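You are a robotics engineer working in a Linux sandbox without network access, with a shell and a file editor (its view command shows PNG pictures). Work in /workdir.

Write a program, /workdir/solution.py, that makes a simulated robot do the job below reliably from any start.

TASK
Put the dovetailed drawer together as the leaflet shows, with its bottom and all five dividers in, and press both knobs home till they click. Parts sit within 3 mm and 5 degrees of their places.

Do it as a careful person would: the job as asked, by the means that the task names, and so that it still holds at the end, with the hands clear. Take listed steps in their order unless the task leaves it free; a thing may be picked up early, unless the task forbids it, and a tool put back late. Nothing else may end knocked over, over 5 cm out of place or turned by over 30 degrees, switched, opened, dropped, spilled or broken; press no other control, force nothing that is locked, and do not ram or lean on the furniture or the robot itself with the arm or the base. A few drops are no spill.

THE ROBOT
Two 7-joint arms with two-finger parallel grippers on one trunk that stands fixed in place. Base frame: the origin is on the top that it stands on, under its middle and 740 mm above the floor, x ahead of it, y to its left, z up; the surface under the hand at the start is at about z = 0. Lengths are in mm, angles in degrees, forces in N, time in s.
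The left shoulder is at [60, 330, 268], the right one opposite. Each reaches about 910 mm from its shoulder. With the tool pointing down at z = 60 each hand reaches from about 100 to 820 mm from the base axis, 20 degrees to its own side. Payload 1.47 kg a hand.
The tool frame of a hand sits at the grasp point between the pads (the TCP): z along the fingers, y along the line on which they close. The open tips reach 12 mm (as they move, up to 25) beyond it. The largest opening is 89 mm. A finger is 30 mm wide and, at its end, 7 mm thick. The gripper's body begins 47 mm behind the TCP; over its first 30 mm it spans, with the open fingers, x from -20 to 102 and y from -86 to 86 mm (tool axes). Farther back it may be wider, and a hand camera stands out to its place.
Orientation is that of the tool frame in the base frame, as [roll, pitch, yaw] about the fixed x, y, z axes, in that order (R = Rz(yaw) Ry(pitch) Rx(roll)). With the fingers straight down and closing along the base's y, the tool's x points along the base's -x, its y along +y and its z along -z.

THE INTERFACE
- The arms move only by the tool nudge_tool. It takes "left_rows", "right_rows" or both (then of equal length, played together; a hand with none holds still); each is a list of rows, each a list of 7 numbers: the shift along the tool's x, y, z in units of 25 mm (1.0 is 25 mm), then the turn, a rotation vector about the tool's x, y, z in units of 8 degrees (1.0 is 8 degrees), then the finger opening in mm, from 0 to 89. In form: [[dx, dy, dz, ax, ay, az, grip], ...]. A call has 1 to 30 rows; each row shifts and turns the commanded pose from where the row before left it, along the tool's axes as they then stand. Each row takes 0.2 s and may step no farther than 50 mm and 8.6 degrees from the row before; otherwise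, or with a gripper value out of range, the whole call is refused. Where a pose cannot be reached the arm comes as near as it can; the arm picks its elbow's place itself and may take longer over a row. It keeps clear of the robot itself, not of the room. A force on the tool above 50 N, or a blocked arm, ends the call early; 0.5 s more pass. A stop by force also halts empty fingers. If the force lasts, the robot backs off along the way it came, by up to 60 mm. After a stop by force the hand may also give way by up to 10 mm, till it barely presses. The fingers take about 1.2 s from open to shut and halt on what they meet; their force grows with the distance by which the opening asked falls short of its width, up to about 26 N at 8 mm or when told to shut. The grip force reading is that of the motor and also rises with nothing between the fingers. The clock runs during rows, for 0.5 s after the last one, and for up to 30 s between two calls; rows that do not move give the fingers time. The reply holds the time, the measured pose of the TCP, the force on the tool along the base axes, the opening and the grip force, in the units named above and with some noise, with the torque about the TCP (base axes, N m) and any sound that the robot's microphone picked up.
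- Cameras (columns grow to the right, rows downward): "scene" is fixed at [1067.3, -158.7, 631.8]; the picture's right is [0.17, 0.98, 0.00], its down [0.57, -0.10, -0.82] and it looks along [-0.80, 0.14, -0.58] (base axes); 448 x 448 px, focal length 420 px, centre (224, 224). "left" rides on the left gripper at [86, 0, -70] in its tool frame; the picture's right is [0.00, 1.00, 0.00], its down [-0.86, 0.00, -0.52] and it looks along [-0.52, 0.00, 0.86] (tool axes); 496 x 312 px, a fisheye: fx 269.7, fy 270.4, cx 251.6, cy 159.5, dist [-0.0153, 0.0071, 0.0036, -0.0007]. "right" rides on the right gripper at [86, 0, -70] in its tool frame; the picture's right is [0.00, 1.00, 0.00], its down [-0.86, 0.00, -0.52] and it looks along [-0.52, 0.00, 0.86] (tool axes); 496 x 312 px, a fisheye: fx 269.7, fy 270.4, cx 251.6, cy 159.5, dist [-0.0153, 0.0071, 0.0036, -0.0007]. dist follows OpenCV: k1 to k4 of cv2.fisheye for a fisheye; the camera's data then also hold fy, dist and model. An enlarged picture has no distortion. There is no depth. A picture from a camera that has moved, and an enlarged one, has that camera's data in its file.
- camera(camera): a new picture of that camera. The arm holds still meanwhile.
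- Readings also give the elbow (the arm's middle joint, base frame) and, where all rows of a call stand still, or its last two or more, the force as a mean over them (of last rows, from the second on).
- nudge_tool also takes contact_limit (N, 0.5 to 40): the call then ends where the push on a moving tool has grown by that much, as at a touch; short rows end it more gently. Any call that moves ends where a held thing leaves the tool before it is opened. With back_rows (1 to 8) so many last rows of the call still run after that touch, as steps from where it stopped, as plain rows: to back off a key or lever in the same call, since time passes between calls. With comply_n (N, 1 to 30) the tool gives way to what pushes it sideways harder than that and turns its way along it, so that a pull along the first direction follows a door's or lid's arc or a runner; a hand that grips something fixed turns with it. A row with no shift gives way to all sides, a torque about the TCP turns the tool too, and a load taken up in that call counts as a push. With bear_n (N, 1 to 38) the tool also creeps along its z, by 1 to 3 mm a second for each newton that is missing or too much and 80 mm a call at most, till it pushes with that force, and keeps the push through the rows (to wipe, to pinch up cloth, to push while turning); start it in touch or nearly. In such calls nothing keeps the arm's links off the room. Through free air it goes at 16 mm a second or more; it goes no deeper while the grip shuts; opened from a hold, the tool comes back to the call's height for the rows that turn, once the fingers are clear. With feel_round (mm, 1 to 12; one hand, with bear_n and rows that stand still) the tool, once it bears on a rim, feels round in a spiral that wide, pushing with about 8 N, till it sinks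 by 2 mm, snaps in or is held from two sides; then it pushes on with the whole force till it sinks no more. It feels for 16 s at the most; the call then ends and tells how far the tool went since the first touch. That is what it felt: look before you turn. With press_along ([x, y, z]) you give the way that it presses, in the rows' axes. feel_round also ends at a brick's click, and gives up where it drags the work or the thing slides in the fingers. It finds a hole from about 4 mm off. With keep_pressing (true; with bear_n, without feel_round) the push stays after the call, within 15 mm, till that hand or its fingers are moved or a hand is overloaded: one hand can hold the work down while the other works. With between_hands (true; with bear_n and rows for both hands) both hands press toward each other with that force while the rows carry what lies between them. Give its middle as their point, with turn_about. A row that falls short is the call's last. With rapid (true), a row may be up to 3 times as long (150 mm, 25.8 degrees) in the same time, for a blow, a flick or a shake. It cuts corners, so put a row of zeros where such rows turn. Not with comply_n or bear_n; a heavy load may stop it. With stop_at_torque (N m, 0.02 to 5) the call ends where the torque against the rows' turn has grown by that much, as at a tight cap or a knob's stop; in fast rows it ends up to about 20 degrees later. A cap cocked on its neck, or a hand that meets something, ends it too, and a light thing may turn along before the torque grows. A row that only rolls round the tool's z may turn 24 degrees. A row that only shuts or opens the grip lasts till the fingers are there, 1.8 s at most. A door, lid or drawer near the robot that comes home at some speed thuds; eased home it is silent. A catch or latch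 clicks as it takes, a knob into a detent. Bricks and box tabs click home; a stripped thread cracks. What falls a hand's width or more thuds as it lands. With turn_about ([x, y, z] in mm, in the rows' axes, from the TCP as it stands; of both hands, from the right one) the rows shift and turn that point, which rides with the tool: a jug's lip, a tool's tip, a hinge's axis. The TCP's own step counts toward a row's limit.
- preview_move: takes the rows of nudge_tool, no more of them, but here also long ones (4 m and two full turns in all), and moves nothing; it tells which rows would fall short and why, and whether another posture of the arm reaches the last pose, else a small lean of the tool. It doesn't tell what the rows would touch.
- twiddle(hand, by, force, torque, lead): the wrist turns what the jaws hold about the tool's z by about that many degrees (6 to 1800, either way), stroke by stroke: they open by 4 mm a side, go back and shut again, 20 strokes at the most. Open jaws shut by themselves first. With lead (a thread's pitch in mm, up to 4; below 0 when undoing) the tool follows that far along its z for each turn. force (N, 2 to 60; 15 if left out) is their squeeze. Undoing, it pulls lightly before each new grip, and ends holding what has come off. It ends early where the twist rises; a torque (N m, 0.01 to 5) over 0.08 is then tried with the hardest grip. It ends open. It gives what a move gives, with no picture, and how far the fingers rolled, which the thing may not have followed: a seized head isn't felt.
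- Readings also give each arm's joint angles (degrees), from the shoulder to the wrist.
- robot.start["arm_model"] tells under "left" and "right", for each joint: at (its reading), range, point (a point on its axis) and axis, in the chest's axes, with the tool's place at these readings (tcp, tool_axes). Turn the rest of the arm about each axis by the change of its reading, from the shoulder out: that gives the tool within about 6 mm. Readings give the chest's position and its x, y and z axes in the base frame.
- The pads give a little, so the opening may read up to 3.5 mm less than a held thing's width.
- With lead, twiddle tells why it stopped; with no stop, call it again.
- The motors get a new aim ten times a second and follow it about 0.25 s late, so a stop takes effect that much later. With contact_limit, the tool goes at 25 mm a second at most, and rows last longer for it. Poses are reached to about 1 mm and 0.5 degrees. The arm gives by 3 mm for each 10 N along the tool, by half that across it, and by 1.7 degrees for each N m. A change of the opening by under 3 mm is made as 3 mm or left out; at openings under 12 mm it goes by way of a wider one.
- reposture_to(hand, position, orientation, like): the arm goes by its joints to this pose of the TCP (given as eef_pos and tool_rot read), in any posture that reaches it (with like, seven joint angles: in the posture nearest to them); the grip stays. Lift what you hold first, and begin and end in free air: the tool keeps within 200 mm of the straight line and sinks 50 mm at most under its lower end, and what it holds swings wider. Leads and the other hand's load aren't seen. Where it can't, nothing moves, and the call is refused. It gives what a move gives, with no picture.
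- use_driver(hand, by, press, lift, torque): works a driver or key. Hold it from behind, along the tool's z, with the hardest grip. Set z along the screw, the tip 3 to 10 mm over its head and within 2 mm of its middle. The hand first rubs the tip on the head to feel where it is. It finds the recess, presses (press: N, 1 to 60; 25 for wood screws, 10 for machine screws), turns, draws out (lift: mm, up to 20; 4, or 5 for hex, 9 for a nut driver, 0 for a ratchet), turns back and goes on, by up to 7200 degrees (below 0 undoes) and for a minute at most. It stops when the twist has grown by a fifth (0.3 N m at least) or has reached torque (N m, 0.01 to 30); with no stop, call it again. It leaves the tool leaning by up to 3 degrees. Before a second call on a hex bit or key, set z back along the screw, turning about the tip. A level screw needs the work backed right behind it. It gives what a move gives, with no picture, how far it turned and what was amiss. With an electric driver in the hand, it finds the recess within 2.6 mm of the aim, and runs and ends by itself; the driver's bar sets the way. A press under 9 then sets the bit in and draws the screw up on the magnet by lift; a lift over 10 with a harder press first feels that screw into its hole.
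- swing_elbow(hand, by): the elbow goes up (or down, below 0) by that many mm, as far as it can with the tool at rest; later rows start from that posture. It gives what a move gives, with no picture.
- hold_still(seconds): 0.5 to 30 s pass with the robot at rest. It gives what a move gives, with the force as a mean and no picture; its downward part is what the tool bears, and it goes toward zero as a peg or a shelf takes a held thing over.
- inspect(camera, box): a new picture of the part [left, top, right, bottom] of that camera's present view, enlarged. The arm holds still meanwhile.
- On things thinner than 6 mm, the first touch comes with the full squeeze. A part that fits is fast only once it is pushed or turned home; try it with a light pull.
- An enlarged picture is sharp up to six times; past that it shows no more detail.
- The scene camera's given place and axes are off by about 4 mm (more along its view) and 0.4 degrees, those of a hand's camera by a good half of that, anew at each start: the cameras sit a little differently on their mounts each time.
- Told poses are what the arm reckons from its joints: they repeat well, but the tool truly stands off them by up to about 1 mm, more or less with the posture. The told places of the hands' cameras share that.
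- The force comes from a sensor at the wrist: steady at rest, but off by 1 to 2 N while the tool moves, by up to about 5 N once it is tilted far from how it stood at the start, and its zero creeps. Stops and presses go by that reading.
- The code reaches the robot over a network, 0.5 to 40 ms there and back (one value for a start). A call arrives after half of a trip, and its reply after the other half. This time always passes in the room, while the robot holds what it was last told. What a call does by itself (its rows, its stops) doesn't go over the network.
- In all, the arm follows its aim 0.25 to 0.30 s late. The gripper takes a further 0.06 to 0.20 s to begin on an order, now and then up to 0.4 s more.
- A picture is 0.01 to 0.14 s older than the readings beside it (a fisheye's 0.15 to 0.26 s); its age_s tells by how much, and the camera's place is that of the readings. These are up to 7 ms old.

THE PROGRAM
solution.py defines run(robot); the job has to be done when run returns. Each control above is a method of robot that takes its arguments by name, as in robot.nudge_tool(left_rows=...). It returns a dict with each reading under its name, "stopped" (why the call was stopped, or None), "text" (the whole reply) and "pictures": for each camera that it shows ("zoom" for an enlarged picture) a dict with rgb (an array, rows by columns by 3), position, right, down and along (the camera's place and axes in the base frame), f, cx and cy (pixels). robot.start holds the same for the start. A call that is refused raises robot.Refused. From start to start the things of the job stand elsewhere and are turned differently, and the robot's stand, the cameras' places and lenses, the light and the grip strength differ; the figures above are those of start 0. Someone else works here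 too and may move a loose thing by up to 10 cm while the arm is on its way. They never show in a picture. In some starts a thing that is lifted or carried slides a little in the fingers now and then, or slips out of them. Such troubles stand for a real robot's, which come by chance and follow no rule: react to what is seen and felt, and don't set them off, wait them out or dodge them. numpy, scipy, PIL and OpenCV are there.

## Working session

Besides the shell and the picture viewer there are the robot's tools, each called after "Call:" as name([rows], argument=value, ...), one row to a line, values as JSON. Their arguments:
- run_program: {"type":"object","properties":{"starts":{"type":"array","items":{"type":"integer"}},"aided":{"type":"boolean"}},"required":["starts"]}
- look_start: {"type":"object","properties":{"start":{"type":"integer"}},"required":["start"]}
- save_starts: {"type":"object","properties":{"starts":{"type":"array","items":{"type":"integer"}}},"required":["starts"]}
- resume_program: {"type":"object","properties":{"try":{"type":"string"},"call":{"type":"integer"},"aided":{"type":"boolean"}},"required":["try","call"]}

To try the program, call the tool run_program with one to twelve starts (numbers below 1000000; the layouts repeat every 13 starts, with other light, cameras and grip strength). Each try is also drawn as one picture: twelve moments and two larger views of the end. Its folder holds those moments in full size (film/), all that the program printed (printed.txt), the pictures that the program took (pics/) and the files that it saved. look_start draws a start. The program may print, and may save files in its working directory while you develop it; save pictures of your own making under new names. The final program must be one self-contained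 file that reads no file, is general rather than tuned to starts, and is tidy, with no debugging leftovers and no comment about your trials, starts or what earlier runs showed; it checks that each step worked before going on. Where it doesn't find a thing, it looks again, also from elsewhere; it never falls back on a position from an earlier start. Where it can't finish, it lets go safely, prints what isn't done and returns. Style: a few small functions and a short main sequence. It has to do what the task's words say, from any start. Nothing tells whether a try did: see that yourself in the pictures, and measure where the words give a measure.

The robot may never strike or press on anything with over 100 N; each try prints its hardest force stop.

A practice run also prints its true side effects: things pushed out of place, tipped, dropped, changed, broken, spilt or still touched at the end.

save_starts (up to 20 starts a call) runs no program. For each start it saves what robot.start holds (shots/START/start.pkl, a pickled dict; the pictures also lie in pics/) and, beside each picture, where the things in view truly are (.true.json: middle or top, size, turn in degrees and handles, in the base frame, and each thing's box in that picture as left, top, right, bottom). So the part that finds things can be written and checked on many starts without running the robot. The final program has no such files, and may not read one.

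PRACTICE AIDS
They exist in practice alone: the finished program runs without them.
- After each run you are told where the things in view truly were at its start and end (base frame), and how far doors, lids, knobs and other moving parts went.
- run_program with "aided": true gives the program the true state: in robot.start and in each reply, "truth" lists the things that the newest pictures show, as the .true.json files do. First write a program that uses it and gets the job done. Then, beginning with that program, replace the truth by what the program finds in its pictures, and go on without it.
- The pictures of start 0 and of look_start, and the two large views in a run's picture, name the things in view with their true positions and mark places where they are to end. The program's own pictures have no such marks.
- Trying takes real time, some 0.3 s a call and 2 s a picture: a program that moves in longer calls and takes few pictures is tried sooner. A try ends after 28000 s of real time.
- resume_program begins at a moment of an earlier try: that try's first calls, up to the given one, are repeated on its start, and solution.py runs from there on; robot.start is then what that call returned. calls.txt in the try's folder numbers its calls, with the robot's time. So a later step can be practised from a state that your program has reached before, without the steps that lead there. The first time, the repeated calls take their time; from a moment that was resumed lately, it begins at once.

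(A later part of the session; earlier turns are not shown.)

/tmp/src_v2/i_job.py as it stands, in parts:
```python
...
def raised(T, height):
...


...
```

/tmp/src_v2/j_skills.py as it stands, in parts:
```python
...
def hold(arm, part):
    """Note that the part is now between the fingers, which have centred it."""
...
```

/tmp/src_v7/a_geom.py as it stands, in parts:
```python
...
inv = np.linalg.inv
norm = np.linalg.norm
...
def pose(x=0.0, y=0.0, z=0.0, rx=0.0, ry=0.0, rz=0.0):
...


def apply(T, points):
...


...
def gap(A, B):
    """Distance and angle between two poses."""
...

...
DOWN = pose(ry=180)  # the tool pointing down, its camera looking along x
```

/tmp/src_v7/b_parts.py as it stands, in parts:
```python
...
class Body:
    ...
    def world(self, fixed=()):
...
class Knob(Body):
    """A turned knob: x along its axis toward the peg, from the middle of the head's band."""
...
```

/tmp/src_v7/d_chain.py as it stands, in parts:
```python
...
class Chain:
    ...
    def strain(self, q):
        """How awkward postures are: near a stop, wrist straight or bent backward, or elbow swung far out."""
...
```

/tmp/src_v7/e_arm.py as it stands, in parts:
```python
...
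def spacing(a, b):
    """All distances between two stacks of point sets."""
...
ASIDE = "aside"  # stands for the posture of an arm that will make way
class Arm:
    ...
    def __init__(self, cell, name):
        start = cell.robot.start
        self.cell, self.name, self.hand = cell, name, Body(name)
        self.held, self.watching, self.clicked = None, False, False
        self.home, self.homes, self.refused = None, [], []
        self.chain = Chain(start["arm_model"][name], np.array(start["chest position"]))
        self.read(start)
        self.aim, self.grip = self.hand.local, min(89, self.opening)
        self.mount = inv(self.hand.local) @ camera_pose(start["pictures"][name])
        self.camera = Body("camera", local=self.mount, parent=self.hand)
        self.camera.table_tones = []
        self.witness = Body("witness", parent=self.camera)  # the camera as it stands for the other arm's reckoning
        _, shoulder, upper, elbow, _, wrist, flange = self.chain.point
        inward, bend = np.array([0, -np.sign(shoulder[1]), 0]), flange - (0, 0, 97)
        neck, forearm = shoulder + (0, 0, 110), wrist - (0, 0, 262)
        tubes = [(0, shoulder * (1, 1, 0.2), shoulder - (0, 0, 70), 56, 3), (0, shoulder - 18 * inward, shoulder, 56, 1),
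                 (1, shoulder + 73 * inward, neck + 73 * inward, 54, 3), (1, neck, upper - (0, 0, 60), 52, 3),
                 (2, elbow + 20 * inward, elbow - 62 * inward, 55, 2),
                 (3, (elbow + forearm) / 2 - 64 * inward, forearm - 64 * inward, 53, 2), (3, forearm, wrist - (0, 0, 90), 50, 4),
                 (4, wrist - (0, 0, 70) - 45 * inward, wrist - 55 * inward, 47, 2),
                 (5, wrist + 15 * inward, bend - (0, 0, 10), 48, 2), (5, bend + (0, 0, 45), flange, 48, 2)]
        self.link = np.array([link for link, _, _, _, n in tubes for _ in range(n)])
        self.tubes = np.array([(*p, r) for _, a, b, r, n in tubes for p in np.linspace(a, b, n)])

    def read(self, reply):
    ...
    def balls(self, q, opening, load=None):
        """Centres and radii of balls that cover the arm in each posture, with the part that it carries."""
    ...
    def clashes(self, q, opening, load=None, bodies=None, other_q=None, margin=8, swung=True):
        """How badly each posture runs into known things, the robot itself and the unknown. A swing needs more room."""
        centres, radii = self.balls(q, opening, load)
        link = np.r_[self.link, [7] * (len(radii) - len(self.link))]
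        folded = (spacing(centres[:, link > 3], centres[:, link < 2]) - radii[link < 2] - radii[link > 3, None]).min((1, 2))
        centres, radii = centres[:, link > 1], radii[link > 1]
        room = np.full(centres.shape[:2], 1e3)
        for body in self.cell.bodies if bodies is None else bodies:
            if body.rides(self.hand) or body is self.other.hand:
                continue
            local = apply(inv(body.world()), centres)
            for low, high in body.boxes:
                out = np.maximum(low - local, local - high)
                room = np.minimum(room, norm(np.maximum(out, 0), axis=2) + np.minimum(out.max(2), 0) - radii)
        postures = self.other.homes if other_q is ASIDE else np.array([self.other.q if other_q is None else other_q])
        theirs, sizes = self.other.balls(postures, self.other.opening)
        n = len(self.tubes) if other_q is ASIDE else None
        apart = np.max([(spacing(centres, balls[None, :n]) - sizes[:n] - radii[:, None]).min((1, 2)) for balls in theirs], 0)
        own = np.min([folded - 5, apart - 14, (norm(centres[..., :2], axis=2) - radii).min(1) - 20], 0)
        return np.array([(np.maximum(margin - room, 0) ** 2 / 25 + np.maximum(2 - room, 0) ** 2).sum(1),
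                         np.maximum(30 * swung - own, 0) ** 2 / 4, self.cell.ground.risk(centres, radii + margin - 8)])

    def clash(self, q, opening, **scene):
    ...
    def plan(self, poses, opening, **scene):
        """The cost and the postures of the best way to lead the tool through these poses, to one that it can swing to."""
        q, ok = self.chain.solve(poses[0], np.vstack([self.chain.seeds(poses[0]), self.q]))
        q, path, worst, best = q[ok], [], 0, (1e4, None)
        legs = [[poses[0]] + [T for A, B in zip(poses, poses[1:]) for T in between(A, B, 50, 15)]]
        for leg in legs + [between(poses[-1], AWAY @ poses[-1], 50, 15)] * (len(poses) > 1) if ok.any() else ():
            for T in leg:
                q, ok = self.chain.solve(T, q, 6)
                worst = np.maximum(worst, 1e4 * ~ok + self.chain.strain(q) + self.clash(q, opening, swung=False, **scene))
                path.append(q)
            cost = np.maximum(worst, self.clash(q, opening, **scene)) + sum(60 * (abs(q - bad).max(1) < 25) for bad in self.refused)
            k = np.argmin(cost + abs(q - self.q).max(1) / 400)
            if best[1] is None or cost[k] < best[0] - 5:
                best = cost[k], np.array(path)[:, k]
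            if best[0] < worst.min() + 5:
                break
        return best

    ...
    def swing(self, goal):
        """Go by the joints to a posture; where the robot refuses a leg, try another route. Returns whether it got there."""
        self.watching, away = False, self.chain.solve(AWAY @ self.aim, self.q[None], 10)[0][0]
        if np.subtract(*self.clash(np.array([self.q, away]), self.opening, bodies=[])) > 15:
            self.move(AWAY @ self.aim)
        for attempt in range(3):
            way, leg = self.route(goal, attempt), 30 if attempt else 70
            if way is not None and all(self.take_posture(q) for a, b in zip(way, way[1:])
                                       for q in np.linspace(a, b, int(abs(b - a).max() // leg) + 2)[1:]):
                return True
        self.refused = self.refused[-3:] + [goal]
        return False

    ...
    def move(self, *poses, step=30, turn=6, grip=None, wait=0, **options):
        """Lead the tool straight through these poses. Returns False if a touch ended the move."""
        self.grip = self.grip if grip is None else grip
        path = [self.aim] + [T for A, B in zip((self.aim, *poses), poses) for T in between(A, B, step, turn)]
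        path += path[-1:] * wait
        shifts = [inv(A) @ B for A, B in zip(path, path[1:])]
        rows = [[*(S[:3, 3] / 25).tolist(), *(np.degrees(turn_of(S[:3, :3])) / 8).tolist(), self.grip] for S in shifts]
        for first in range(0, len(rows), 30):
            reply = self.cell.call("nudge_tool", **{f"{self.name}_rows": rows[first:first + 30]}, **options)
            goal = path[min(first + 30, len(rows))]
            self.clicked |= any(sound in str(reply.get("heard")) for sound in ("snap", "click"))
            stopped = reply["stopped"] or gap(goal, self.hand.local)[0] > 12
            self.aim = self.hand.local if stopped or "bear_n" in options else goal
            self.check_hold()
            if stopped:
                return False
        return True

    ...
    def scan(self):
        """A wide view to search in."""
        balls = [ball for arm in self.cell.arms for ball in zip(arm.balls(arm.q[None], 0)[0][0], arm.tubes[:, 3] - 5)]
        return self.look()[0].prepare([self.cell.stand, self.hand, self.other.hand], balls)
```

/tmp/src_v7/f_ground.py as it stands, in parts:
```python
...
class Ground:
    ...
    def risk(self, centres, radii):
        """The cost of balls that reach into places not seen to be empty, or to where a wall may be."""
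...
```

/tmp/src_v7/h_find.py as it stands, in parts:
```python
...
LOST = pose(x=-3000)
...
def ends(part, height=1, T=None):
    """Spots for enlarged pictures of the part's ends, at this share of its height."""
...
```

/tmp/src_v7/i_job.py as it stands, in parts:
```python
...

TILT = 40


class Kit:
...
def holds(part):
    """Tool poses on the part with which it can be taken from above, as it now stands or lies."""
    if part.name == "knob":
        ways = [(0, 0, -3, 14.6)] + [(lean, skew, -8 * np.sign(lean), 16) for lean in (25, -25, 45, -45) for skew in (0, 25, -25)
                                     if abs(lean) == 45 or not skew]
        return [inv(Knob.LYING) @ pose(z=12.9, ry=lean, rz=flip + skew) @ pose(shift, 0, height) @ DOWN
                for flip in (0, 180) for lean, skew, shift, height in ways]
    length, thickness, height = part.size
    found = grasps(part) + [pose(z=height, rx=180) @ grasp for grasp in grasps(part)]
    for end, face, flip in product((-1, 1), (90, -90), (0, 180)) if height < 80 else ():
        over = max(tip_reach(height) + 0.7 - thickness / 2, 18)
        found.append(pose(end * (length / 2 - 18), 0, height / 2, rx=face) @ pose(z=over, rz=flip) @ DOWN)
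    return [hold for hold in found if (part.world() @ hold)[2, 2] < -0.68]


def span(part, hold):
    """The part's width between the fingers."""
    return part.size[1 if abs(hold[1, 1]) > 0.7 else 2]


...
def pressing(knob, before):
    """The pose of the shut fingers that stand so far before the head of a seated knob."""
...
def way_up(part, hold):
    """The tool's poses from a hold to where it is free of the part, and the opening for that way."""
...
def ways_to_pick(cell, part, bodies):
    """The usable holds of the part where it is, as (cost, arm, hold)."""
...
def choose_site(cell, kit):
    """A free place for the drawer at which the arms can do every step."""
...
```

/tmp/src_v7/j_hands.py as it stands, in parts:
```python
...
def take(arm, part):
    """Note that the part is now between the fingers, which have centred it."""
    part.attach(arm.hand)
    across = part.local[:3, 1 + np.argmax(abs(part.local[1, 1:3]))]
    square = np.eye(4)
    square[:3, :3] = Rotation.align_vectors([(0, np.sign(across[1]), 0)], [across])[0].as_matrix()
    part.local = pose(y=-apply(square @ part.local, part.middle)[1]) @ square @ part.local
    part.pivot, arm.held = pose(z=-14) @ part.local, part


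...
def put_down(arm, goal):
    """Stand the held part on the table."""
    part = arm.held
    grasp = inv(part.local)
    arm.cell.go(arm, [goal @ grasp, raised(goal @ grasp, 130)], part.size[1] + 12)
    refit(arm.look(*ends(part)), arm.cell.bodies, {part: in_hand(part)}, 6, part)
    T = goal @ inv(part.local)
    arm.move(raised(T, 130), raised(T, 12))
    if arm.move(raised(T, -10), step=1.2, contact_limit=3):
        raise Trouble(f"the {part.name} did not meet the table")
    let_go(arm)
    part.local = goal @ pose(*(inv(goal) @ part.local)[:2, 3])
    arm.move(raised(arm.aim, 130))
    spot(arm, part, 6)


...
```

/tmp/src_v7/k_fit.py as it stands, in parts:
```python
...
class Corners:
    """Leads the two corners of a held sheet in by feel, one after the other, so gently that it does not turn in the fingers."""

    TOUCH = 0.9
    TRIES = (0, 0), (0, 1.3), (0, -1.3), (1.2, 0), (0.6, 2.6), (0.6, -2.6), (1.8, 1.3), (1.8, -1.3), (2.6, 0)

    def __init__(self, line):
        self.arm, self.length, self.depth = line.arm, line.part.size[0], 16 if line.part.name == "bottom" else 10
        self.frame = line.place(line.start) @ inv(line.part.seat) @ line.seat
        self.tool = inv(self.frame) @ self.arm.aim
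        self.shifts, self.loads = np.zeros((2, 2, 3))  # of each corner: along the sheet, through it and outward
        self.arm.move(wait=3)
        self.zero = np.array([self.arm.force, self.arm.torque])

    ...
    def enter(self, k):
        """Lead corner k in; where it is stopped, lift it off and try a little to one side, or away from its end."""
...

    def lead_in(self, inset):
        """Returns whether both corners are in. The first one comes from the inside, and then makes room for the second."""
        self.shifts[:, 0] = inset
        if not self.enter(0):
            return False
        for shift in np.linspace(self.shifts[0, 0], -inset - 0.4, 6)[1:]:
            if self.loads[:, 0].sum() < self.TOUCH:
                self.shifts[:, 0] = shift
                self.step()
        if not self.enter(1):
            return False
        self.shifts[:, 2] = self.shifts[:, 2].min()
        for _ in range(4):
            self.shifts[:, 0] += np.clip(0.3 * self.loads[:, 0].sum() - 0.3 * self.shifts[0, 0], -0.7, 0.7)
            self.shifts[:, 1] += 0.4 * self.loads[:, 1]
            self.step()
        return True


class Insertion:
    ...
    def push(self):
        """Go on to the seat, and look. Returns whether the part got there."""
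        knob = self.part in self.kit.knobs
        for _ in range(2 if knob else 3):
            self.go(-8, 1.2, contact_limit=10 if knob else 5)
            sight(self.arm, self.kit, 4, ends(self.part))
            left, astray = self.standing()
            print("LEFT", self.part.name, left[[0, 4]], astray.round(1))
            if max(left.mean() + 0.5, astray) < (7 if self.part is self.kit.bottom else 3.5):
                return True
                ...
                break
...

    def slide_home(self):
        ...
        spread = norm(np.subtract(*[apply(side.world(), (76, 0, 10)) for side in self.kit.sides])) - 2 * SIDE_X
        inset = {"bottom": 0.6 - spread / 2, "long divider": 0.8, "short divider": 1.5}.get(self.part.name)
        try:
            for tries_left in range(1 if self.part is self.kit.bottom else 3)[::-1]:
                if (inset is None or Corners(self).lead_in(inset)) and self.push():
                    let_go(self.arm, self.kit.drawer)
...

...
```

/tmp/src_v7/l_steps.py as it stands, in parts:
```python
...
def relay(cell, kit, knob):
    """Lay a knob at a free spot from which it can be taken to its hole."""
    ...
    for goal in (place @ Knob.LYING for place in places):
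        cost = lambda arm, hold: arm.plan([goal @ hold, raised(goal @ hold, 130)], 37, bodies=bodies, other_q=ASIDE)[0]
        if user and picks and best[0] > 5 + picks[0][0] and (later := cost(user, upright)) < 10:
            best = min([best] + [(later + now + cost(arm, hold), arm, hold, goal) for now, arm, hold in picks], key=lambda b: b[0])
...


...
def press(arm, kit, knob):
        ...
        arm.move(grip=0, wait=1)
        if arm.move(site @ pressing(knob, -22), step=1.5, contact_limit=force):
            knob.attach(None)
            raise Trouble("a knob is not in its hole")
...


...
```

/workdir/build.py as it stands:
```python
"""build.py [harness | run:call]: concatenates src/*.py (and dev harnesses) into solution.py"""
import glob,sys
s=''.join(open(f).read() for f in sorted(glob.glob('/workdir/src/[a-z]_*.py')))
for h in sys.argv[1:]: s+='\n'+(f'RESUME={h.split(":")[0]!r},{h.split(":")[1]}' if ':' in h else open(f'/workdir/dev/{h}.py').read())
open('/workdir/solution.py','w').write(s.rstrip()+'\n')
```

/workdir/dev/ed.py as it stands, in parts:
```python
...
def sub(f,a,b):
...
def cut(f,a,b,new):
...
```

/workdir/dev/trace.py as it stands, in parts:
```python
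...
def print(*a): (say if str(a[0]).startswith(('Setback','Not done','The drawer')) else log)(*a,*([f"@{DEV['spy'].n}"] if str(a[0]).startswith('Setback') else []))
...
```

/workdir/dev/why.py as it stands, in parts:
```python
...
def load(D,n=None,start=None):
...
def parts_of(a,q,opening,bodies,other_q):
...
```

```bash
cd /workdir && cat > /tmp/e.py <<'E'
exec(open('/workdir/dev/ed.py').read())
f='src/e_arm.py'
sub(f,"""        tubes = [(0, shoulder * (1, 1, 0.2), shoulder - (0, 0, 70), 56, 3), (0, shoulder - 18 * inward, shoulder, 56, 1),
""","""        tubes = [(0, shoulder * (1, 1, 0.05), shoulder, 80, 1), (0, shoulder * (1, 1, 0.33), shoulder, 64, 1),
                 (0, shoulder * (1, 1, 0.53), shoulder - (0, 0, 70), 56, 2), (0, shoulder - 18 * inward, shoulder, 56, 1),
""")
sub(f,"""        apart = np.max([(spacing(centres, balls[None, :n]) - sizes[:n] - radii[:, None]).min((1, 2)) for balls in theirs], 0)
        own = np.min([folded - 5, apart - 14, (norm(centres[..., :2], axis=2) - radii).min(1) - 20], 0)
""","""        sizes[2:] += 9
        apart = np.max([(spacing(centres, balls[None, :n]) - sizes[:n] - radii[:, None]).min((1, 2)) for balls in theirs], 0)
        own = np.min([folded - 5, apart - 5, (norm(centres[..., :2], axis=2) - radii).min(1) - 20], 0)
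""")
sub(f,"""                         np.maximum(30 * swung - own, 0) ** 2 / 4, self.cell.ground.risk(centres, radii + margin - 8)])
""","""                         np.maximum(30 * swung - own, 0) ** 2 / 2 ** (1 + swung) + np.clip(20 - own, 0, 20) ** 2 / 25,
                         self.cell.ground.risk(centres, radii + margin - 8)])
""")
sub(f,"""                worst = np.maximum(worst, 1e4 * ~ok + self.chain.strain(q) + self.clash(q, opening, swung=False, **scene))
                path.append(q)
            cost = np.maximum(worst, self.clash(q, opening, **scene)) + sum(60 * (abs(q - bad).max(1) < 25) for bad in self.refused)
""","""                failed = 1e4 * ~ok + sum(35 * (abs(q - bad).max(1) < 20) for bad in self.refused[-5:])
                worst = np.maximum(worst, failed + self.chain.strain(q) + self.clash(q, opening, swung=False, **scene))
                path.append(q)
            cost = np.maximum(worst, self.clash(q, opening, **scene))
""")
sub(f,"        self.refused = self.refused[-3:] + [goal]\n","        self.refused.append(goal)\n")
sub(f,"""            stopped = reply["stopped"] or gap(goal""","""            if "contact_limit" in options and "out of reach" in reply["text"]:
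                self.refused.append(self.q)
            stopped = reply["stopped"] or gap(goal""")
sub(f,"arm.tubes[:, 3] - 5)]","arm.tubes[:, 3].clip(0, 56) - 5)]")
f='src/i_job.py'
cut(f,"        ways = [(0, 0, -3, 14.6)]","    length, thickness, height = part.size\n    found","""        by_head = [(0, 0, -3, 14.6)] + [(lean, skew, -8 * np.sign(lean), 16) for lean, skew in LEANS]
        by_ends = [(0, 90, 0, 18.2)] + [(lean, 90 + skew, -9 * np.sign(lean), 18.5 + abs(lean) / 18) for lean, skew in LEANS]
        return [inv(Knob.LYING) @ pose(*centre, ry=lean, rz=flip + skew) @ pose(shift, 0, height) @ DOWN
                for centre, ways in (((0, 0, 12.9), by_head), ((10.5, 0, 8.5), by_ends))
                for flip in (0, 180) for lean, skew, shift, height in ways]
""")
sub(f,"TILT = 40\n","TILT = 40\nLEANS = list(product((25, -25, 42, -42), (0, 22, -22)))  # how a hand may lean and skew to get at a knob\n")
sub(f,"""    return part.size[1 if abs(hold[1, 1]) > 0.7 else 2]
""","""    return 37.7 if abs(hold[0, 1]) > 0.7 else part.size[1 if abs(hold[1, 1]) > 0.7 else 2]
""")
sub(f,'''"""The part's width between the fingers."""''','''"""The part's width between the fingers; only a knob is ever taken by its ends."""''')
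f='src/j_hands.py'
cut(f,"    across = part.local[:3, 1 +","    part.pivot, arm.held =","""    if abs(part.local[1, 0]) < 0.7:
        across, square = part.local[:3, 1 + np.argmax(abs(part.local[1, 1:3]))], np.eye(4)
        square[:3, :3] = Rotation.align_vectors([(0, np.sign(across[1]), 0)], [across])[0].as_matrix()
        part.local = pose(y=-apply(square @ part.local, part.middle)[1]) @ square @ part.local
""")
sub(f,"raised(goal @ grasp, 130)], part.size[1] + 12)","raised(goal @ grasp, 130)], arm.opening + 12)")
f='src/l_steps.py'
sub(f,"        cost = lambda arm, hold: arm.plan([goal @ hold, raised(goal @ hold, 130)], 37, bodies=bodies, other_q=ASIDE)[0]\n",
"        cost = lambda arm, hold: arm.plan([goal @ hold, raised(goal @ hold, 130)], 50, bodies=bodies, other_q=ASIDE)[0]\n")
sub(f,"""        if arm.move(site @ pressing(knob, -22), step=1.5, contact_limit=force):
""","""        if arm.move(site @ pressing(knob, -6 - 0.8 * force), step=1.5, contact_limit=force) and norm(arm.force) < 8:
""")
f='src/k_fit.py'
sub(f,"    TRIES = (0, 0), (0, 1.3), (0, -1.3), (1.2, 0), (0.6, 2.6), (0.6, -2.6), (1.8, 1.3), (1.8, -1.3), (2.6, 0)\n",
"    TRIES = (0, 0), (0, 1.3), (0, -1.3), (1, 0.6), (1, -0.6), (1, 2.4), (1, -2.4), (2, 1.5), (2, 0), (1, 3.6), (1, -3.6)\n")
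cut(f,"    def lead_in(self, inset):","            if self.loads[:, 0].sum() < self.TOUCH:",'''    def lead_in(self, first, second, across):
        """Returns whether both corners are in. Each comes so far inside its end's place: the first makes room for the second."""
        self.shifts[:, :2] = first, across
        if not self.enter(0):
            return False
        for shift in np.linspace(self.shifts[0, 0], -second, 7)[1:]:
''')
sub(f,"""        inset = {"bottom": 0.6 - spread / 2, "long divider": 0.8, "short divider": 1.5}.get(self.part.name)
""","""        insets = {"bottom": (2.4 - spread / 2, 1.5 - spread / 2, 0.6), "long divider": (0.8, 1.2, 0),
                  "short divider": (1.5, 1.9, 0)}.get(self.part.name)
""")
sub(f,"(inset is None or Corners(self).lead_in(inset))","(insets is None or Corners(self).lead_in(*insets))")
sub(f,"(7 if self.part is self.kit.bottom else 3.5)","{\"bottom\": 7, \"knob\": 6}.get(self.part.name, 3.5)")
E
python3 /tmp/e.py; cat > /tmp/a.py <<'E'
exec(open('/workdir/dev/why.py').read())
import time
for s in (70,71,72,73):
    D=f'/workdir/runs/035_start{s}'; n=min(int(f.split('_')[-1][:-4]) for f in glob.glob(D+'/state_*.pkl'))
    c,k=load(D,n)
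    for kn in k.knobs:
        W=kn.world(); b=np.array([60,330*np.sign(W[1,3])]); d=W[:2,3]-b
        if norm(d)>150: continue
        B=[c.stand,c.top,k.rack]+[x for x in k.knobs if x is not kn]; t=time.time(); P=ways_to_pick(c,kn,B); H=holds(kn)
        print(s,W[:2,3],f'{time.time()-t:.0f}s')
        for cost,a,h in P[:4]:
            w,o=way_up(kn,h); cc,path=a.plan(w,o,bodies=B,other_q=ASIDE); T=w[0]
            print('   ',round(cost),a.name,'ends' if abs(h[0,1])>.7 else 'head',f'lean {np.degrees(np.arccos(-T[2,2])):.0f} tip r {norm(apply(T,(0,0,24.2))[:2]-b):.0f}',parts_of(a,path,o,B,ASIDE))
E
python3 /tmp/a.py
```

```text
70 [ 160. -301.] 4s
    29 right ends lean 42 tip r 98 things/self/ground [ 1. 10.  0.] swung [0.] strain 0 q [ 27.  -3.   0. 164.  -3.  61.  -2.]
    29 left ends lean 42 tip r 98 things/self/ground [ 1. 10.  0.] swung [0.] strain 0 q [60. 44. 12. 96. 50. 45. 62.]
    29 right ends lean 42 tip r 98 things/self/ground [ 0. 10.  0.] swung [0.] strain 1 q [-52. -26.  89. 163.  24.  66. 155.]
    30 left ends lean 42 tip r 98 things/self/ground [ 0. 12.  0.] swung [0.] strain 0 q [  55.   45.   17.   96.   46.   43. -116.]
71 [  90. -422.] 3s
    193 right head lean 42 tip r 94 things/self/ground [  0. 190.   0.] swung [0.] strain 2 q [-74. -19.  52. 175.  -3.  55. 156.]
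    193 right head lean 42 tip r 94 things/self/ground [  1. 190.   0.] swung [0.] strain 2 q [-13. -13. -20. 174. -26.  60.  -6.]
    197 right head lean 42 tip r 90 things/self/ground [  0. 188.   0.] swung [0.] strain 2 q [-108.  -23.   75.  170.   12.   59.  151.]
    198 right head lean 42 tip r 90 things/self/ground [  1. 188.   0.] swung [0.] strain 1 q [-86. -12.  46. 170.  -5.  58. -15.]
72 [  36. -210.] 5s
    15 left head lean 25 tip r 114 things/self/ground [0. 7. 0.] swung [0.] strain 2 q [  29.   48.   58.  124.  -81.   22. -147.]
    17 right head lean 25 tip r 114 things/self/ground [0. 7. 0.] swung [0.] strain 3 q [143. -59. -80. 174. -52.  72.  57.]
    24 right head lean 25 tip r 114 things/self/ground [ 0. 14.  0.] swung [0.] strain 3 q [ 144.  -67.  -84.  173.  -57.   78. -119.]
    25 right head lean 42 tip r 113 things/self/ground [15.  5.  3.] swung [0.] strain 2 q [ 160.  -13.  -81.  164.   -3.   60. -162.]
73 [183. 279.] 4s
    2 left head lean 42 tip r 130 things/self/ground [0. 1. 0.] swung [0.] strain 1 q [  34.  -14.  -54.  171.   15.   53. -157.]
    2 left head lean 42 tip r 130 things/self/ground [1. 1. 0.] swung [0.] strain 1 q [-23.  -8.   8. 170.  29.  58.  11.]
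    9 left head lean 42 tip r 126 things/self/ground [1. 0. 0.] swung [0.] strain 0 q [ -3.  -4.  -1. 165.  19.  59.   9.]
    9 left head lean 42 tip r 126 things/self/ground [0. 0. 0.] swung [0.] strain 1 q [  70.  -17.  -80.  166.    0.   56. -155.]
73 [117. 426.] 3s
    28 left head lean 42 tip r 107 things/self/ground [ 0. 26.  0.] swung [0.] strain 2 q [-76. -16.  60. 172.  -4.  55. 157.]
    28 left head lean 42 tip r 107 things/self/ground [ 1. 26.  0.] swung [0.] strain 1 q [-12.  -9. -12. 171. -24.  59.  -8.]
    32 left head lean 42 tip r 103 things/self/ground [ 1. 23.  0.] swung [0.] strain 0 q [-32.  -5.  -4. 167. -15.  60.  -6.]
    32 left head lean 42 tip r 103 things/self/ground [ 0. 23.  0.] swung [0.] strain 1 q [-106.  -18.   77.  167.    7.   59.  156.]
```

```bash
cd /workdir && cat > /tmp/e.py <<'E'
exec(open('/workdir/dev/ed.py').read())
f='src/e_arm.py'
sub(f,"(0, shoulder * (1, 1, 0.05), shoulder, 80, 1), (0, shoulder * (1, 1, 0.33), shoulder, 64, 1),","(0, foot + (0, 0, 25), foot, 72, 1), (0, foot + (0, 0, 90), foot, 60, 1),")
sub(f,"        neck, forearm = shoulder + (0, 0, 110), wrist - (0, 0, 262)\n","        foot, neck, forearm = shoulder * (1, 1, 0) + (9, 0, 0), shoulder + (0, 0, 110), wrist - (0, 0, 262)\n")
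E
python3 /tmp/e.py; sed -i 's/for s in (70,71,72,73)/for s in (70,71)/; s/P\[:4\]/P[:7]/' /tmp/a.py; python3 /tmp/a.py; cat > /tmp/b.py <<'E'
exec(open('/workdir/dev/why.py').read())
D=f'/workdir/runs/035_start71'; n=min(int(f.split('_')[-1][:-4]) for f in glob.glob(D+'/state_*.pkl'))
c,k=load(D,n); kn=min(k.knobs,key=lambda x:x.world()[0,3]); a=c.arms[1]; b=np.array([60,-330]); B=[c.stand,c.top]
for h in holds(kn):
    w,o=way_up(kn,h); T=w[0]; r=norm(apply(T,(0,0,24.2))[:2]-b); out=-T[:2,2]@(T[:2,3]-b)/norm(T[:2,3]-b)
    if abs(h[0,1])>.7 and out>0.2:
        cc,path=a.plan(w,o,bodies=B,other_q=ASIDE); print(round(cc),f'lean {np.degrees(np.arccos(-T[2,2])):.0f} out {out:.2f} tip r {r:.0f}',parts_of(a,path,o,B,ASIDE) if path is not None else '')
E
python3 /tmp/b.py
```

```text
70 [ 160. -301.] 4s
    18 left head lean 42 tip r 100 things/self/ground [ 0. 10.  0.] swung [0.] strain 2 q [  17.   71.   62.  107. -107.   20.   39.]
    19 left ends lean 42 tip r 98 things/self/ground [1. 0. 0.] swung [0.] strain 0 q [60. 44. 12. 96. 50. 45. 62.]
    20 left head lean 42 tip r 100 things/self/ground [ 1. 10.  1.] swung [0.] strain 2 q [ 75.  38.   8. 106. 105.  10.  56.]
    20 left ends lean 42 tip r 98 things/self/ground [1. 0. 0.] swung [0.] strain 0 q [63. 54.  7. 76. 39. 67. 56.]
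    21 right ends lean 42 tip r 98 things/self/ground [1. 0. 0.] swung [0.] strain 2 q [-91.   6. 116. 164.  -9.  61.   4.]
    21 left head lean 25 tip r 100 things/self/ground [ 0. 13.  0.] swung [0.] strain 0 q [ 91.  38. -10. 106.  48.  18. 118.]
    22 right ends lean 42 tip r 98 things/self/ground [0. 3. 0.] swung [0.] strain 1 q [-52. -26.  89. 163.  24.  66. 155.]
71 [  90. -422.] 3s
    27 right head lean 42 tip r 94 things/self/ground [ 0. 22.  0.] swung [0.] strain 4 q [ 105.   19. -127.  175.   -2.   55.  156.]
    32 right head lean 42 tip r 90 things/self/ground [ 1. 22.  0.] swung [0.] strain 2 q [  76.   19. -111.  170.    6.   58.  -24.]
    80 right head lean 42 tip r 94 things/self/ground [ 1. 72. 18.] swung [0.] strain 2 q [ 27. -24. -67. 172. -43.  70.   7.]
    171 right head lean 42 tip r 90 things/self/ground [  0. 162.   0.] swung [33.] strain 2 q [-114.  -54.   94.  167.   43.   74.  126.]
    177 right head lean 42 tip r 97 things/self/ground [  1. 161.   2.] swung [0.] strain 6 q [   9.   26. -125.  177.   46.   70.   -3.]
    184 right head lean 25 tip r 90 things/self/ground [  0. 157. 160.] swung [0.] strain 14 q [ -2. -67. -73. 179. -64.  91.  20.]
    195 right head lean 25 tip r 90 things/self/ground [  0. 166. 172.] swung [0.] strain 19 q [  -6.  -60.  -68.  180.  -60.   84. -164.]
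1112 lean 25 out 0.38 tip r 92 things/self/ground [   0.  104. 1112.] swung [0.] strain 24 q [-96. -32.  25. 181.  24.  56.  -2.]
426 lean 25 out 0.42 tip r 91 things/self/ground [  0.  48. 426.] swung [0.] strain 9 q [-106.  -39.   54.  178.   37.   62.  -23.]
455 lean 25 out 0.28 tip r 95 things/self/ground [  0. 215. 453.] swung [0.] strain 21 q [  51.   50. -120.  180.   54.   74.  -11.]
3301 lean 42 out 0.61 tip r 93 things/self/ground [   1.   20. 3300.] swung [0.] strain 1 q [ -5. -41. -92. 164. -35.  70.  41.]
747 lean 42 out 0.67 tip r 92 things/self/ground [  1.   7. 746.] swung [0.] strain 1 q [-149.  -49.   94.  161.   45.   81.  -39.]
1015 lean 42 out 0.47 tip r 96 things/self/ground [   1.  124. 1013.] swung [0.] strain 4 q [ -29. -104. -102.  162.  -64.  112.   79.]
939 lean 25 out 0.38 tip r 92 things/self/ground [  0. 272. 938.] swung [0.] strain 15 q [ -39.  -44.  -61.  179.  -37.   62. -141.]
510 lean 25 out 0.42 tip r 91 things/self/ground [  0. 476. 387.] swung [0.] strain 5 q [-113.  -45.   64.  177.   45.   67.  151.]
472 lean 25 out 0.28 tip r 95 things/self/ground [  0. 216. 416.] swung [56.] strain 26 q [ -47.  -59.  -74.  181.  -50.   70. -122.]
3171 lean 42 out 0.61 tip r 93 things/self/ground [   0.   20. 3170.] swung [0.] strain 1 q [  -7.  -66.  -96.  162.  -50.   86. -124.]
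660 lean 42 out 0.67 tip r 92 things/self/ground [  0.   8. 658.] swung [2.] strain 2 q [-147.  -71.   96.  159.   55.   96.  130.]
975 lean 42 out 0.47 tip r 96 things/self/ground [  0. 115. 974.] swung [0.] strain 2 q [ -25.  -69.  -97.  165.  -51.   84. -116.]
```

```bash
cd /workdir && cat > dev/exp_knob.py <<'E'
def assemble(cell,kit):
    DEV['on']=True
    if kit.drawer.local is LOST: kit.drawer.local=choose_site(cell,kit)
    for kn in kit.knobs:
        W=kn.world()
        if norm((W[0,3]-60,abs(W[1,3])-330))<140:
            P=ways_to_pick(cell,kn,[b for b in cell.bodies]); say('picks',[(round(c),a.name,round(abs(h[0,1]),1)) for c,a,h in P[:4]])
            relay(cell,kit,kn); say('relaid',W[:2,3],kn.world()[:2,3])
E
python3 build.py trace exp_knob
```

```text
(no output)
```

Call:
run_program(starts=[70,71,73], aided=true)

```text
start 70: the program ran to its end; ended at 360 s after 197 calls; force stops 0; side effects: none; picture: runs/037_start70/film.png
truly, at the start (base frame, mm): oak drawer front middle [204.0, -128.0, 31.0], turned -80.0 degrees; left drawer side middle [350.0, -330.0, 31.0], turned -79.0 degrees; right drawer side middle [376.0, -221.0, 31.0], turned -111.0 degrees; drawer back middle [406.0, -378.0, 25.0], turned 2.0 degrees; plywood drawer bottom middle [385.0, 187.0, 84.0], turned -60.0 degrees; long divider middle [325.0, 152.0, 32.0], turned -60.0 degrees; long divider middle [356.0, 170.0, 32.0], turned -60.0 degrees; short divider middle [232.0, 97.0, 32.0], turned -60.0 degrees; short divider middle [263.0, 115.0, 32.0], turned -60.0 degrees; short divider middle [294.0, 134.0, 32.0], turned -60.0 degrees; walnut knob middle [462.0, -427.0, 10.0], turned -131.0 degrees; walnut knob middle [157.0, -290.0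, 10.0], turned 137.0 degrees; divider rack middle [310.0, 143.0, 13.0], turned -60.0 degrees; knob block middle [235.0, -320.0, 8.0], turned -90.0 degrees; dovetailed drawer leaflet middle [585.0, -60.0, 133.0], turned -91.0 degrees; cup hinge middle [365.0, 347.0, 38.0], turned -78.0 degrees
truly, at the end (base frame, mm): oak drawer front middle [204.0, -128.0, 31.0], turned -80.0 degrees; left drawer side middle [350.0, -330.0, 31.0], turned -79.0 degrees; right drawer side middle [376.0, -221.0, 31.0], turned -111.0 degrees; drawer back middle [406.0, -378.0, 25.0], turned 2.0 degrees; plywood drawer bottom middle [385.0, 187.0, 84.0], turned -60.0 degrees; long divider middle [325.0, 152.0, 32.0], turned -60.0 degrees; long divider middle [356.0, 170.0, 32.0], turned -60.0 degrees; short divider middle [232.0, 97.0, 32.0], turned -60.0 degrees; short divider middle [263.0, 115.0, 32.0], turned -60.0 degrees; short divider middle [294.0, 134.0, 32.0], turned -60.0 degrees; walnut knob middle [109.0, -115.0, 10.0], turned 65.0 degrees
truly, parts that move: way bar (green end pushed in: it drives in; red: o slides from -5 (shut) to 5 (open) mm: 5 at the start, 5 to 5 on the way, 5 at the end; electric cross screwdriver shaft turns from 0 (shut) to 360 (open) degrees: -0 at the start, -0 to -0 on the way, -0 at the end
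picks [(23, 'right', np.float64(0.9)), (24, 'left', np.float64(1.0)), (26, 'left', np.float64(0.4)), (26, 'left', np.float64(0.4))]
relaid [ 159.8 -300.3] [  98.6 -118.7]
Not done: front, left side, right side, bottom, back, long divider, long divider, short divider, short divider, short divider, knob, knob.
calls 197 t 359.7

start 71: the program ran to its end; ended at 1166 s after 612 calls; force stops 0; side effects: none; picture: runs/037_start71/film.png
truly, at the start (base frame, mm): oak drawer front middle [230.0, -92.0, 31.0], turned -96.0 degrees; left drawer side middle [339.0, -268.0, 31.0], turned -119.0 degrees; right drawer side middle [327.0, -346.0, 31.0], turned -81.0 degrees; drawer back middle [364.0, -425.0, 25.0], turned -6.0 degrees; plywood drawer bottom middle [428.0, 205.0, 84.0], turned -67.0 degrees; long divider middle [365.0, 179.0, 32.0], turned -67.0 degrees; long divider middle [398.0, 193.0, 32.0], turned -67.0 degrees; short divider middle [265.0, 138.0, 32.0], turned -67.0 degrees; short divider middle [298.0, 151.0, 32.0], turned -67.0 degrees; short divider middle [331.0, 165.0, 32.0], turned -67.0 degrees; walnut knob middle [430.0, -52.0, 10.0], turned 93.0 degrees; walnut knob middle [100.0, -423.0, 10.0], turned -39.0 degrees; divider rack middle [348.0, 172.0, 13.0], turned -67.0 degrees; dovetailed drawer leaflet middle [596.0, -125.0, 133.0], turned -91.0 degrees; knob block middle [185.0, -320.0, 8.0], turned -90.0 degrees; cup hinge middle [395.0, 347.0, 38.0], turned -99.0 degrees
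truly, at the end (base frame, mm): oak drawer front middle [230.0, -92.0, 31.0], turned -96.0 degrees; left drawer side middle [339.0, -268.0, 31.0], turned -119.0 degrees; right drawer side middle [327.0, -346.0, 31.0], turned -81.0 degrees; drawer back middle [364.0, -425.0, 25.0], turned -6.0 degrees; plywood drawer bottom middle [428.0, 205.0, 84.0], turned -67.0 degrees; long divider middle [365.0, 179.0, 32.0], turned -67.0 degrees; long divider middle [398.0, 193.0, 32.0], turned -67.0 degrees; short divider middle [265.0, 138.0, 32.0], turned -67.0 degrees; short divider middle [298.0, 151.0, 32.0], turned -67.0 degrees; short divider middle [331.0, 165.0, 32.0], turned -67.0 degrees; walnut knob middle [430.0, -52.0, 10.0], turned 93.0 degrees; walnut knob middle [100.0, -423.0, 10.0], turned -39.0 degrees; knob block middle [185.0, -320.0, 8.0], turned -90.0 degrees
truly, parts that move: way bar (green end pushed in: it drives in; red: o slides from -5 (shut) to 5 (open) mm: 5 at the start, 5 to 5 on the way, 5 at the end; electric cross screwdriver shaft turns from 0 (shut) to 360 (open) degrees: -0 at the start, -0 to -0 on the way, -0 at the end
picks [(27, 'right', np.float64(0.0)), (32, 'right', np.float64(0.4)), (79, 'right', np.float64(0.0)), (172, 'right', np.float64(0.4))]
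Setback: the fingers meet something on their way to the knob. @177
picks [(32, 'right', np.float64(0.4)), (62, 'right', np.float64(0.0)), (76, 'right', np.float64(0.0)), (92, 'right', np.float64(0.4))]
Setback: the fingers meet something on their way to the knob. @320
picks [(33, 'right', np.float64(0.4)), (62, 'right', np.float64(0.0)), (77, 'right', np.float64(0.0)), (93, 'right', np.float64(0.4))]
Setback: the fingers meet something on their way to the knob. @466
picks [(33, 'right', np.float64(0.4)), (62, 'right', np.float64(0.0)), (78, 'right', np.float64(0.0)), (109, 'right', np.float64(0.4))]
Setback: the fingers meet something on their way to the knob. @612
ENDED 612 SystemError('too many setbacks')
calls 612 t 1166.0

start 73: the program ran to its end; ended at 1060 s after 562 calls; force stops 0; side effects: none; picture: runs/037_start73/film.png
truly, at the start (base frame, mm): oak drawer front middle [292.0, 240.0, 31.0], turned 38.0 degrees; left drawer side middle [239.0, 344.0, 31.0], turned 71.0 degrees; right drawer side middle [340.0, 490.0, 31.0], turned 35.0 degrees; drawer back middle [399.0, 526.0, 25.0], turned 143.0 degrees; plywood drawer bottom middle [12.0, 185.0, 84.0], turned 52.0 degrees; long divider middle [66.0, 142.0, 32.0], turned 52.0 degrees; long divider middle [38.0, 164.0, 32.0], turned 52.0 degrees; short divider middle [151.0, 75.0, 32.0], turned 52.0 degrees; short divider middle [123.0, 97.0, 32.0], turned 52.0 degrees; short divider middle [94.0, 120.0, 32.0], turned 52.0 degrees; walnut knob middle [175.0, 271.0, 10.0], turned -129.0 degrees; walnut knob middle [127.0, 424.0, 10.0], turned 33.0 degrees; knob block middle [414.0, 392.0, 8.0], turned 45.0 degrees; dovetailed drawer leaflet middle [46.0, 582.0, 133.0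], turned 42.0 degrees
truly, at the end (base frame, mm): oak drawer front middle [292.0, 240.0, 31.0], turned 38.0 degrees; left drawer side middle [239.0, 344.0, 31.0], turned 71.0 degrees; right drawer side middle [340.0, 490.0, 31.0], turned 35.0 degrees; drawer back middle [399.0, 526.0, 25.0], turned 143.0 degrees; plywood drawer bottom middle [12.0, 185.0, 84.0], turned 52.0 degrees; long divider middle [66.0, 142.0, 32.0], turned 52.0 degrees; long divider middle [38.0, 164.0, 32.0], turned 52.0 degrees; short divider middle [151.0, 75.0, 32.0], turned 52.0 degrees; short divider middle [123.0, 97.0, 32.0], turned 52.0 degrees; short divider middle [94.0, 120.0, 32.0], turned 52.0 degrees; walnut knob middle [175.0, 271.0, 10.0], turned -129.0 degrees; walnut knob middle [260.0, -113.0, 10.0], turned 143.0 degrees; divider rack middle [80.0, 131.0, 13.0], turned 52.0 degrees; knob block middle [414.0, 392.0, 8.0], turned 45.0 degrees; dovetailed drawer leaflet middle [46.0, 582.0, 133.0], turned 42.0 degrees; hinge cover middle [-47.0, -90.0, 5.0], turned 40.0 degrees
picks [(36, 'left', np.float64(0.0)), (37, 'left', np.float64(0.4)), (38, 'left', np.float64(0.4)), (39, 'left', np.float64(0.0))]
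Setback: the knob is not where it was. @146
picks [(10, 'right', np.float64(0.4)), (11, 'right', np.float64(0.4)), (12, 'left', np.float64(0.4)), (17, 'left', np.float64(0.4))]
Setback: the fingers meet something on their way to the knob. @282
picks [(10, 'right', np.float64(0.4)), (12, 'left', np.float64(0.4)), (12, 'right', np.float64(0.4)), (17, 'left', np.float64(0.4))]
Setback: the fingers meet something on their way to the knob. @427
picks [(10, 'right', np.float64(0.4)), (12, 'left', np.float64(0.4)), (12, 'right', np.float64(0.4)), (17, 'left', np.float64(0.4))]
Setback: the fingers meet something on their way to the knob. @562
ENDED 562 SystemError('too many setbacks')
calls 562 t 1060.3
```

```bash
cd /workdir && f(){ grep -E "^($2) .*(nudge|repos)" runs/037_start$1/log.txt | sed -E 's/ M \[[^]]*\]//; s/hand out of reach, approached as far as the arm can//; s/ +/ /g' | cut -c1-260; }; f 71 "16[89]|17[0-7]"; f 71 "31[2-9]|320"; echo; python3 dev/fl.py 037_start73 115 146 m | cut -c1-170 | grep -v LOCATE | tail -22;  f 73 "27[4-9]|28[0-2]"; f 73 "427|562"
```

```text
168 334s repos r n0 limNone pos [ 181.2 -426.9 126.9] rot [-179.9 -42.1 177.5] F [0.3 0.1 0.2] o 36.7 q [ 99 36 -118 156 10 82 143] 
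172 336s nudge r n4 limNone pos [ 119.4 -423.6 59.4] rot [-179.9 -42.2 177.6] F [ 0. 0.3 -0.4] o 36.7 q [ 99 33 -114 170 12 66 143] 
176 338s nudge r n1 limNone pos [ 119.7 -423.6 59.6] rot [-179.8 -42.1 177.6] F [-0.1 0. -0.2] o 36.7 q [ 99 33 -114 170 13 66 143] ["right : row 1 (row 1: the arm would meet the robot's body; short by 6.0 mm and 0.0 degrees)"]
177 340s nudge r n10 lim5 pos [ 119.6 -423.6 58.7] rot [-179.9 -42.2 177.6] F [ 0.3 0.1 -0.5] o 36.7 q [ 99 32 -114 170 13 66 143] ["right : row 2 (row 2: the arm would meet the robot's body; short by 3.0 mm and 0.0 degrees)"]
315 601s nudge r n4 limNone pos [ 116.8 -434.3 56.9] rot [179.9 42.1 -24.6] F [-0.1 -0.4 0.2] o 36.7 q [ 82 22 -117 166 7 66 -25] 
319 603s nudge r n1 limNone pos [ 112.2 -432.3 51.8] rot [179.8 42. -24.2] F [-0.1 -0.4 0.2] o 36.7 q [ 82 22 -117 167 7 65 -25] 
320 606s nudge r n11 lim5 pos [ 106.9 -430.2 45. ] rot [179.8 42. -24.1] F [ 0. -0.2 0.1] o 36.7 q [ 81 21 -116 168 6 63 -24] 

123 F0/2v kno .94[1 0.5 0.6]-37.9/75
124 nudge l n4 pos [131.5 429.6 63.7] rot [179.9 25.1 17.1] F [-0.2 0.5 0.3] o 36.8 
127 F1/2v kno .96[0.6 0.2 -0.2]-37.6/75
128 nudge l n1 pos [128.8 429 57.7] rot [180 25 17.1] F [-0.3 0.2 0.4] o 36.8 
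129 nudge l n11 lim5 pos [116.2 424.8 31.2] rot [180 25 17] F [0 0.3 0.4] o 36.8 
130 nudge l n1 pos [116.3 424.9 31.2] rot [180 25 17.1] F [-0.2 0.3 0.5] o 36.8 
131 nudge l n1 pos [116.2 425.1 30.2] rot [180 25 17.1] F [0.3 0.3 0.6] o 36.8 
132 nudge l n1 pos [117 425.3 30.3] rot [-180 25 17.6] F [-0.2 0.4 0.4] o 25.6 
133 nudge l n5 pos [126.5 428.5 53.5] rot [-180 25 17.6] F [-0.4 -0.1 0.1] o 25.6 
134 nudge l n4 pos [169 441.1 148.4] rot [-180 25 17.6] F [-0.5 0.4 0] o 25.6 
134 >> put_down left
135 repos l n0 pos [329.5 386.4 221.2] rot [-170.3 11.6 -52.8] F [-0.3 0.6 0] o 25.6 
136 repos l n0 pos [406.3 156.3 203.8] rot [-176 23.1 -142.5] F [-0.2 1.1 -0.2] o 25.6 
137 repos l n0 pos [259.4 -121 160.7] rot [179.8 24.9 127] F [-0.2 0.6 0.6] o 25.6 
140 F4/2v kno .71[-0.9 4.3 5.2]-21.5/76
141 nudge l n9 pos [253.4 -111.8 38.8] rot [178.8 53.8 124] F [-0.1 0 2.3] o 25.6 
142 nudge l n19 lim3 pos [253.1 -111.4 38.7] rot [178.3 53.8 123.5] F [0.9 -0.1 3.9] o 25.6 @ 1 (left hand): TOUCH
143 nudge l n1 pos [252.9 -111.2 39.3] rot [178.3 54 123.6] F [-0.7 0.4 3.5] o 38.1 
144 nudge l n5 pos [252.4 -110.2 168.3] rot [178.2 54.4 123.4] F [-0.6 0.4 0.2] o 38.1 
146 F5/1v kno .00[1.3 4 1.3]-16.0/75
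146 Setback: the knob is not where it was @146
146 >> stand_clear
277 524s nudge r n4 limNone pos [177.3 265.2 63.8] rot [-179.8 -25. 73.2] F [-0.1 -0.3 0. ] o 36.8 q [ 41 36 38 114 -63 21 52] 
281 526s nudge r n1 limNone pos [177.5 267.4 58.1] rot [-179.8 -24.9 73.2] F [-0.1 -0.3 0. ] o 36.8 q [ 42 37 37 113 -64 21 52] 
282 528s nudge r n10 lim5 pos [178.7 270.2 52. ] rot [-179.8 -25. 73.2] F [-0.1 -0.3 -0.1] o 36.8 q [ 42 38 36 112 -65 21 53] ["right : row 4 (row 4: the arm would meet the robot's body; short by 3.0 mm and 0.0 degrees)"]
427 808s nudge r n10 lim5 pos [179.1 270.4 51.9] rot [-179.8 -25. 73.3] F [-0.7 0.1 -0.1] o 36.8 q [ 60 32 17 115 -43 12 40] ["right : row 4 (row 4: the arm would meet the robot's body; short by 3.0 mm and 0.0 degrees)"]
562 1060s nudge r n10 lim5 pos [179.8 270.5 52.3] rot [-180. -25.1 73.4] F [-0.6 0.7 0.2] o 36.8 q [ 73 31 4 117 -23 8 25] ["right : row 4 (row 4: the arm would meet the robot's body; short by 3.0 mm and 0.0 degrees)"]
```

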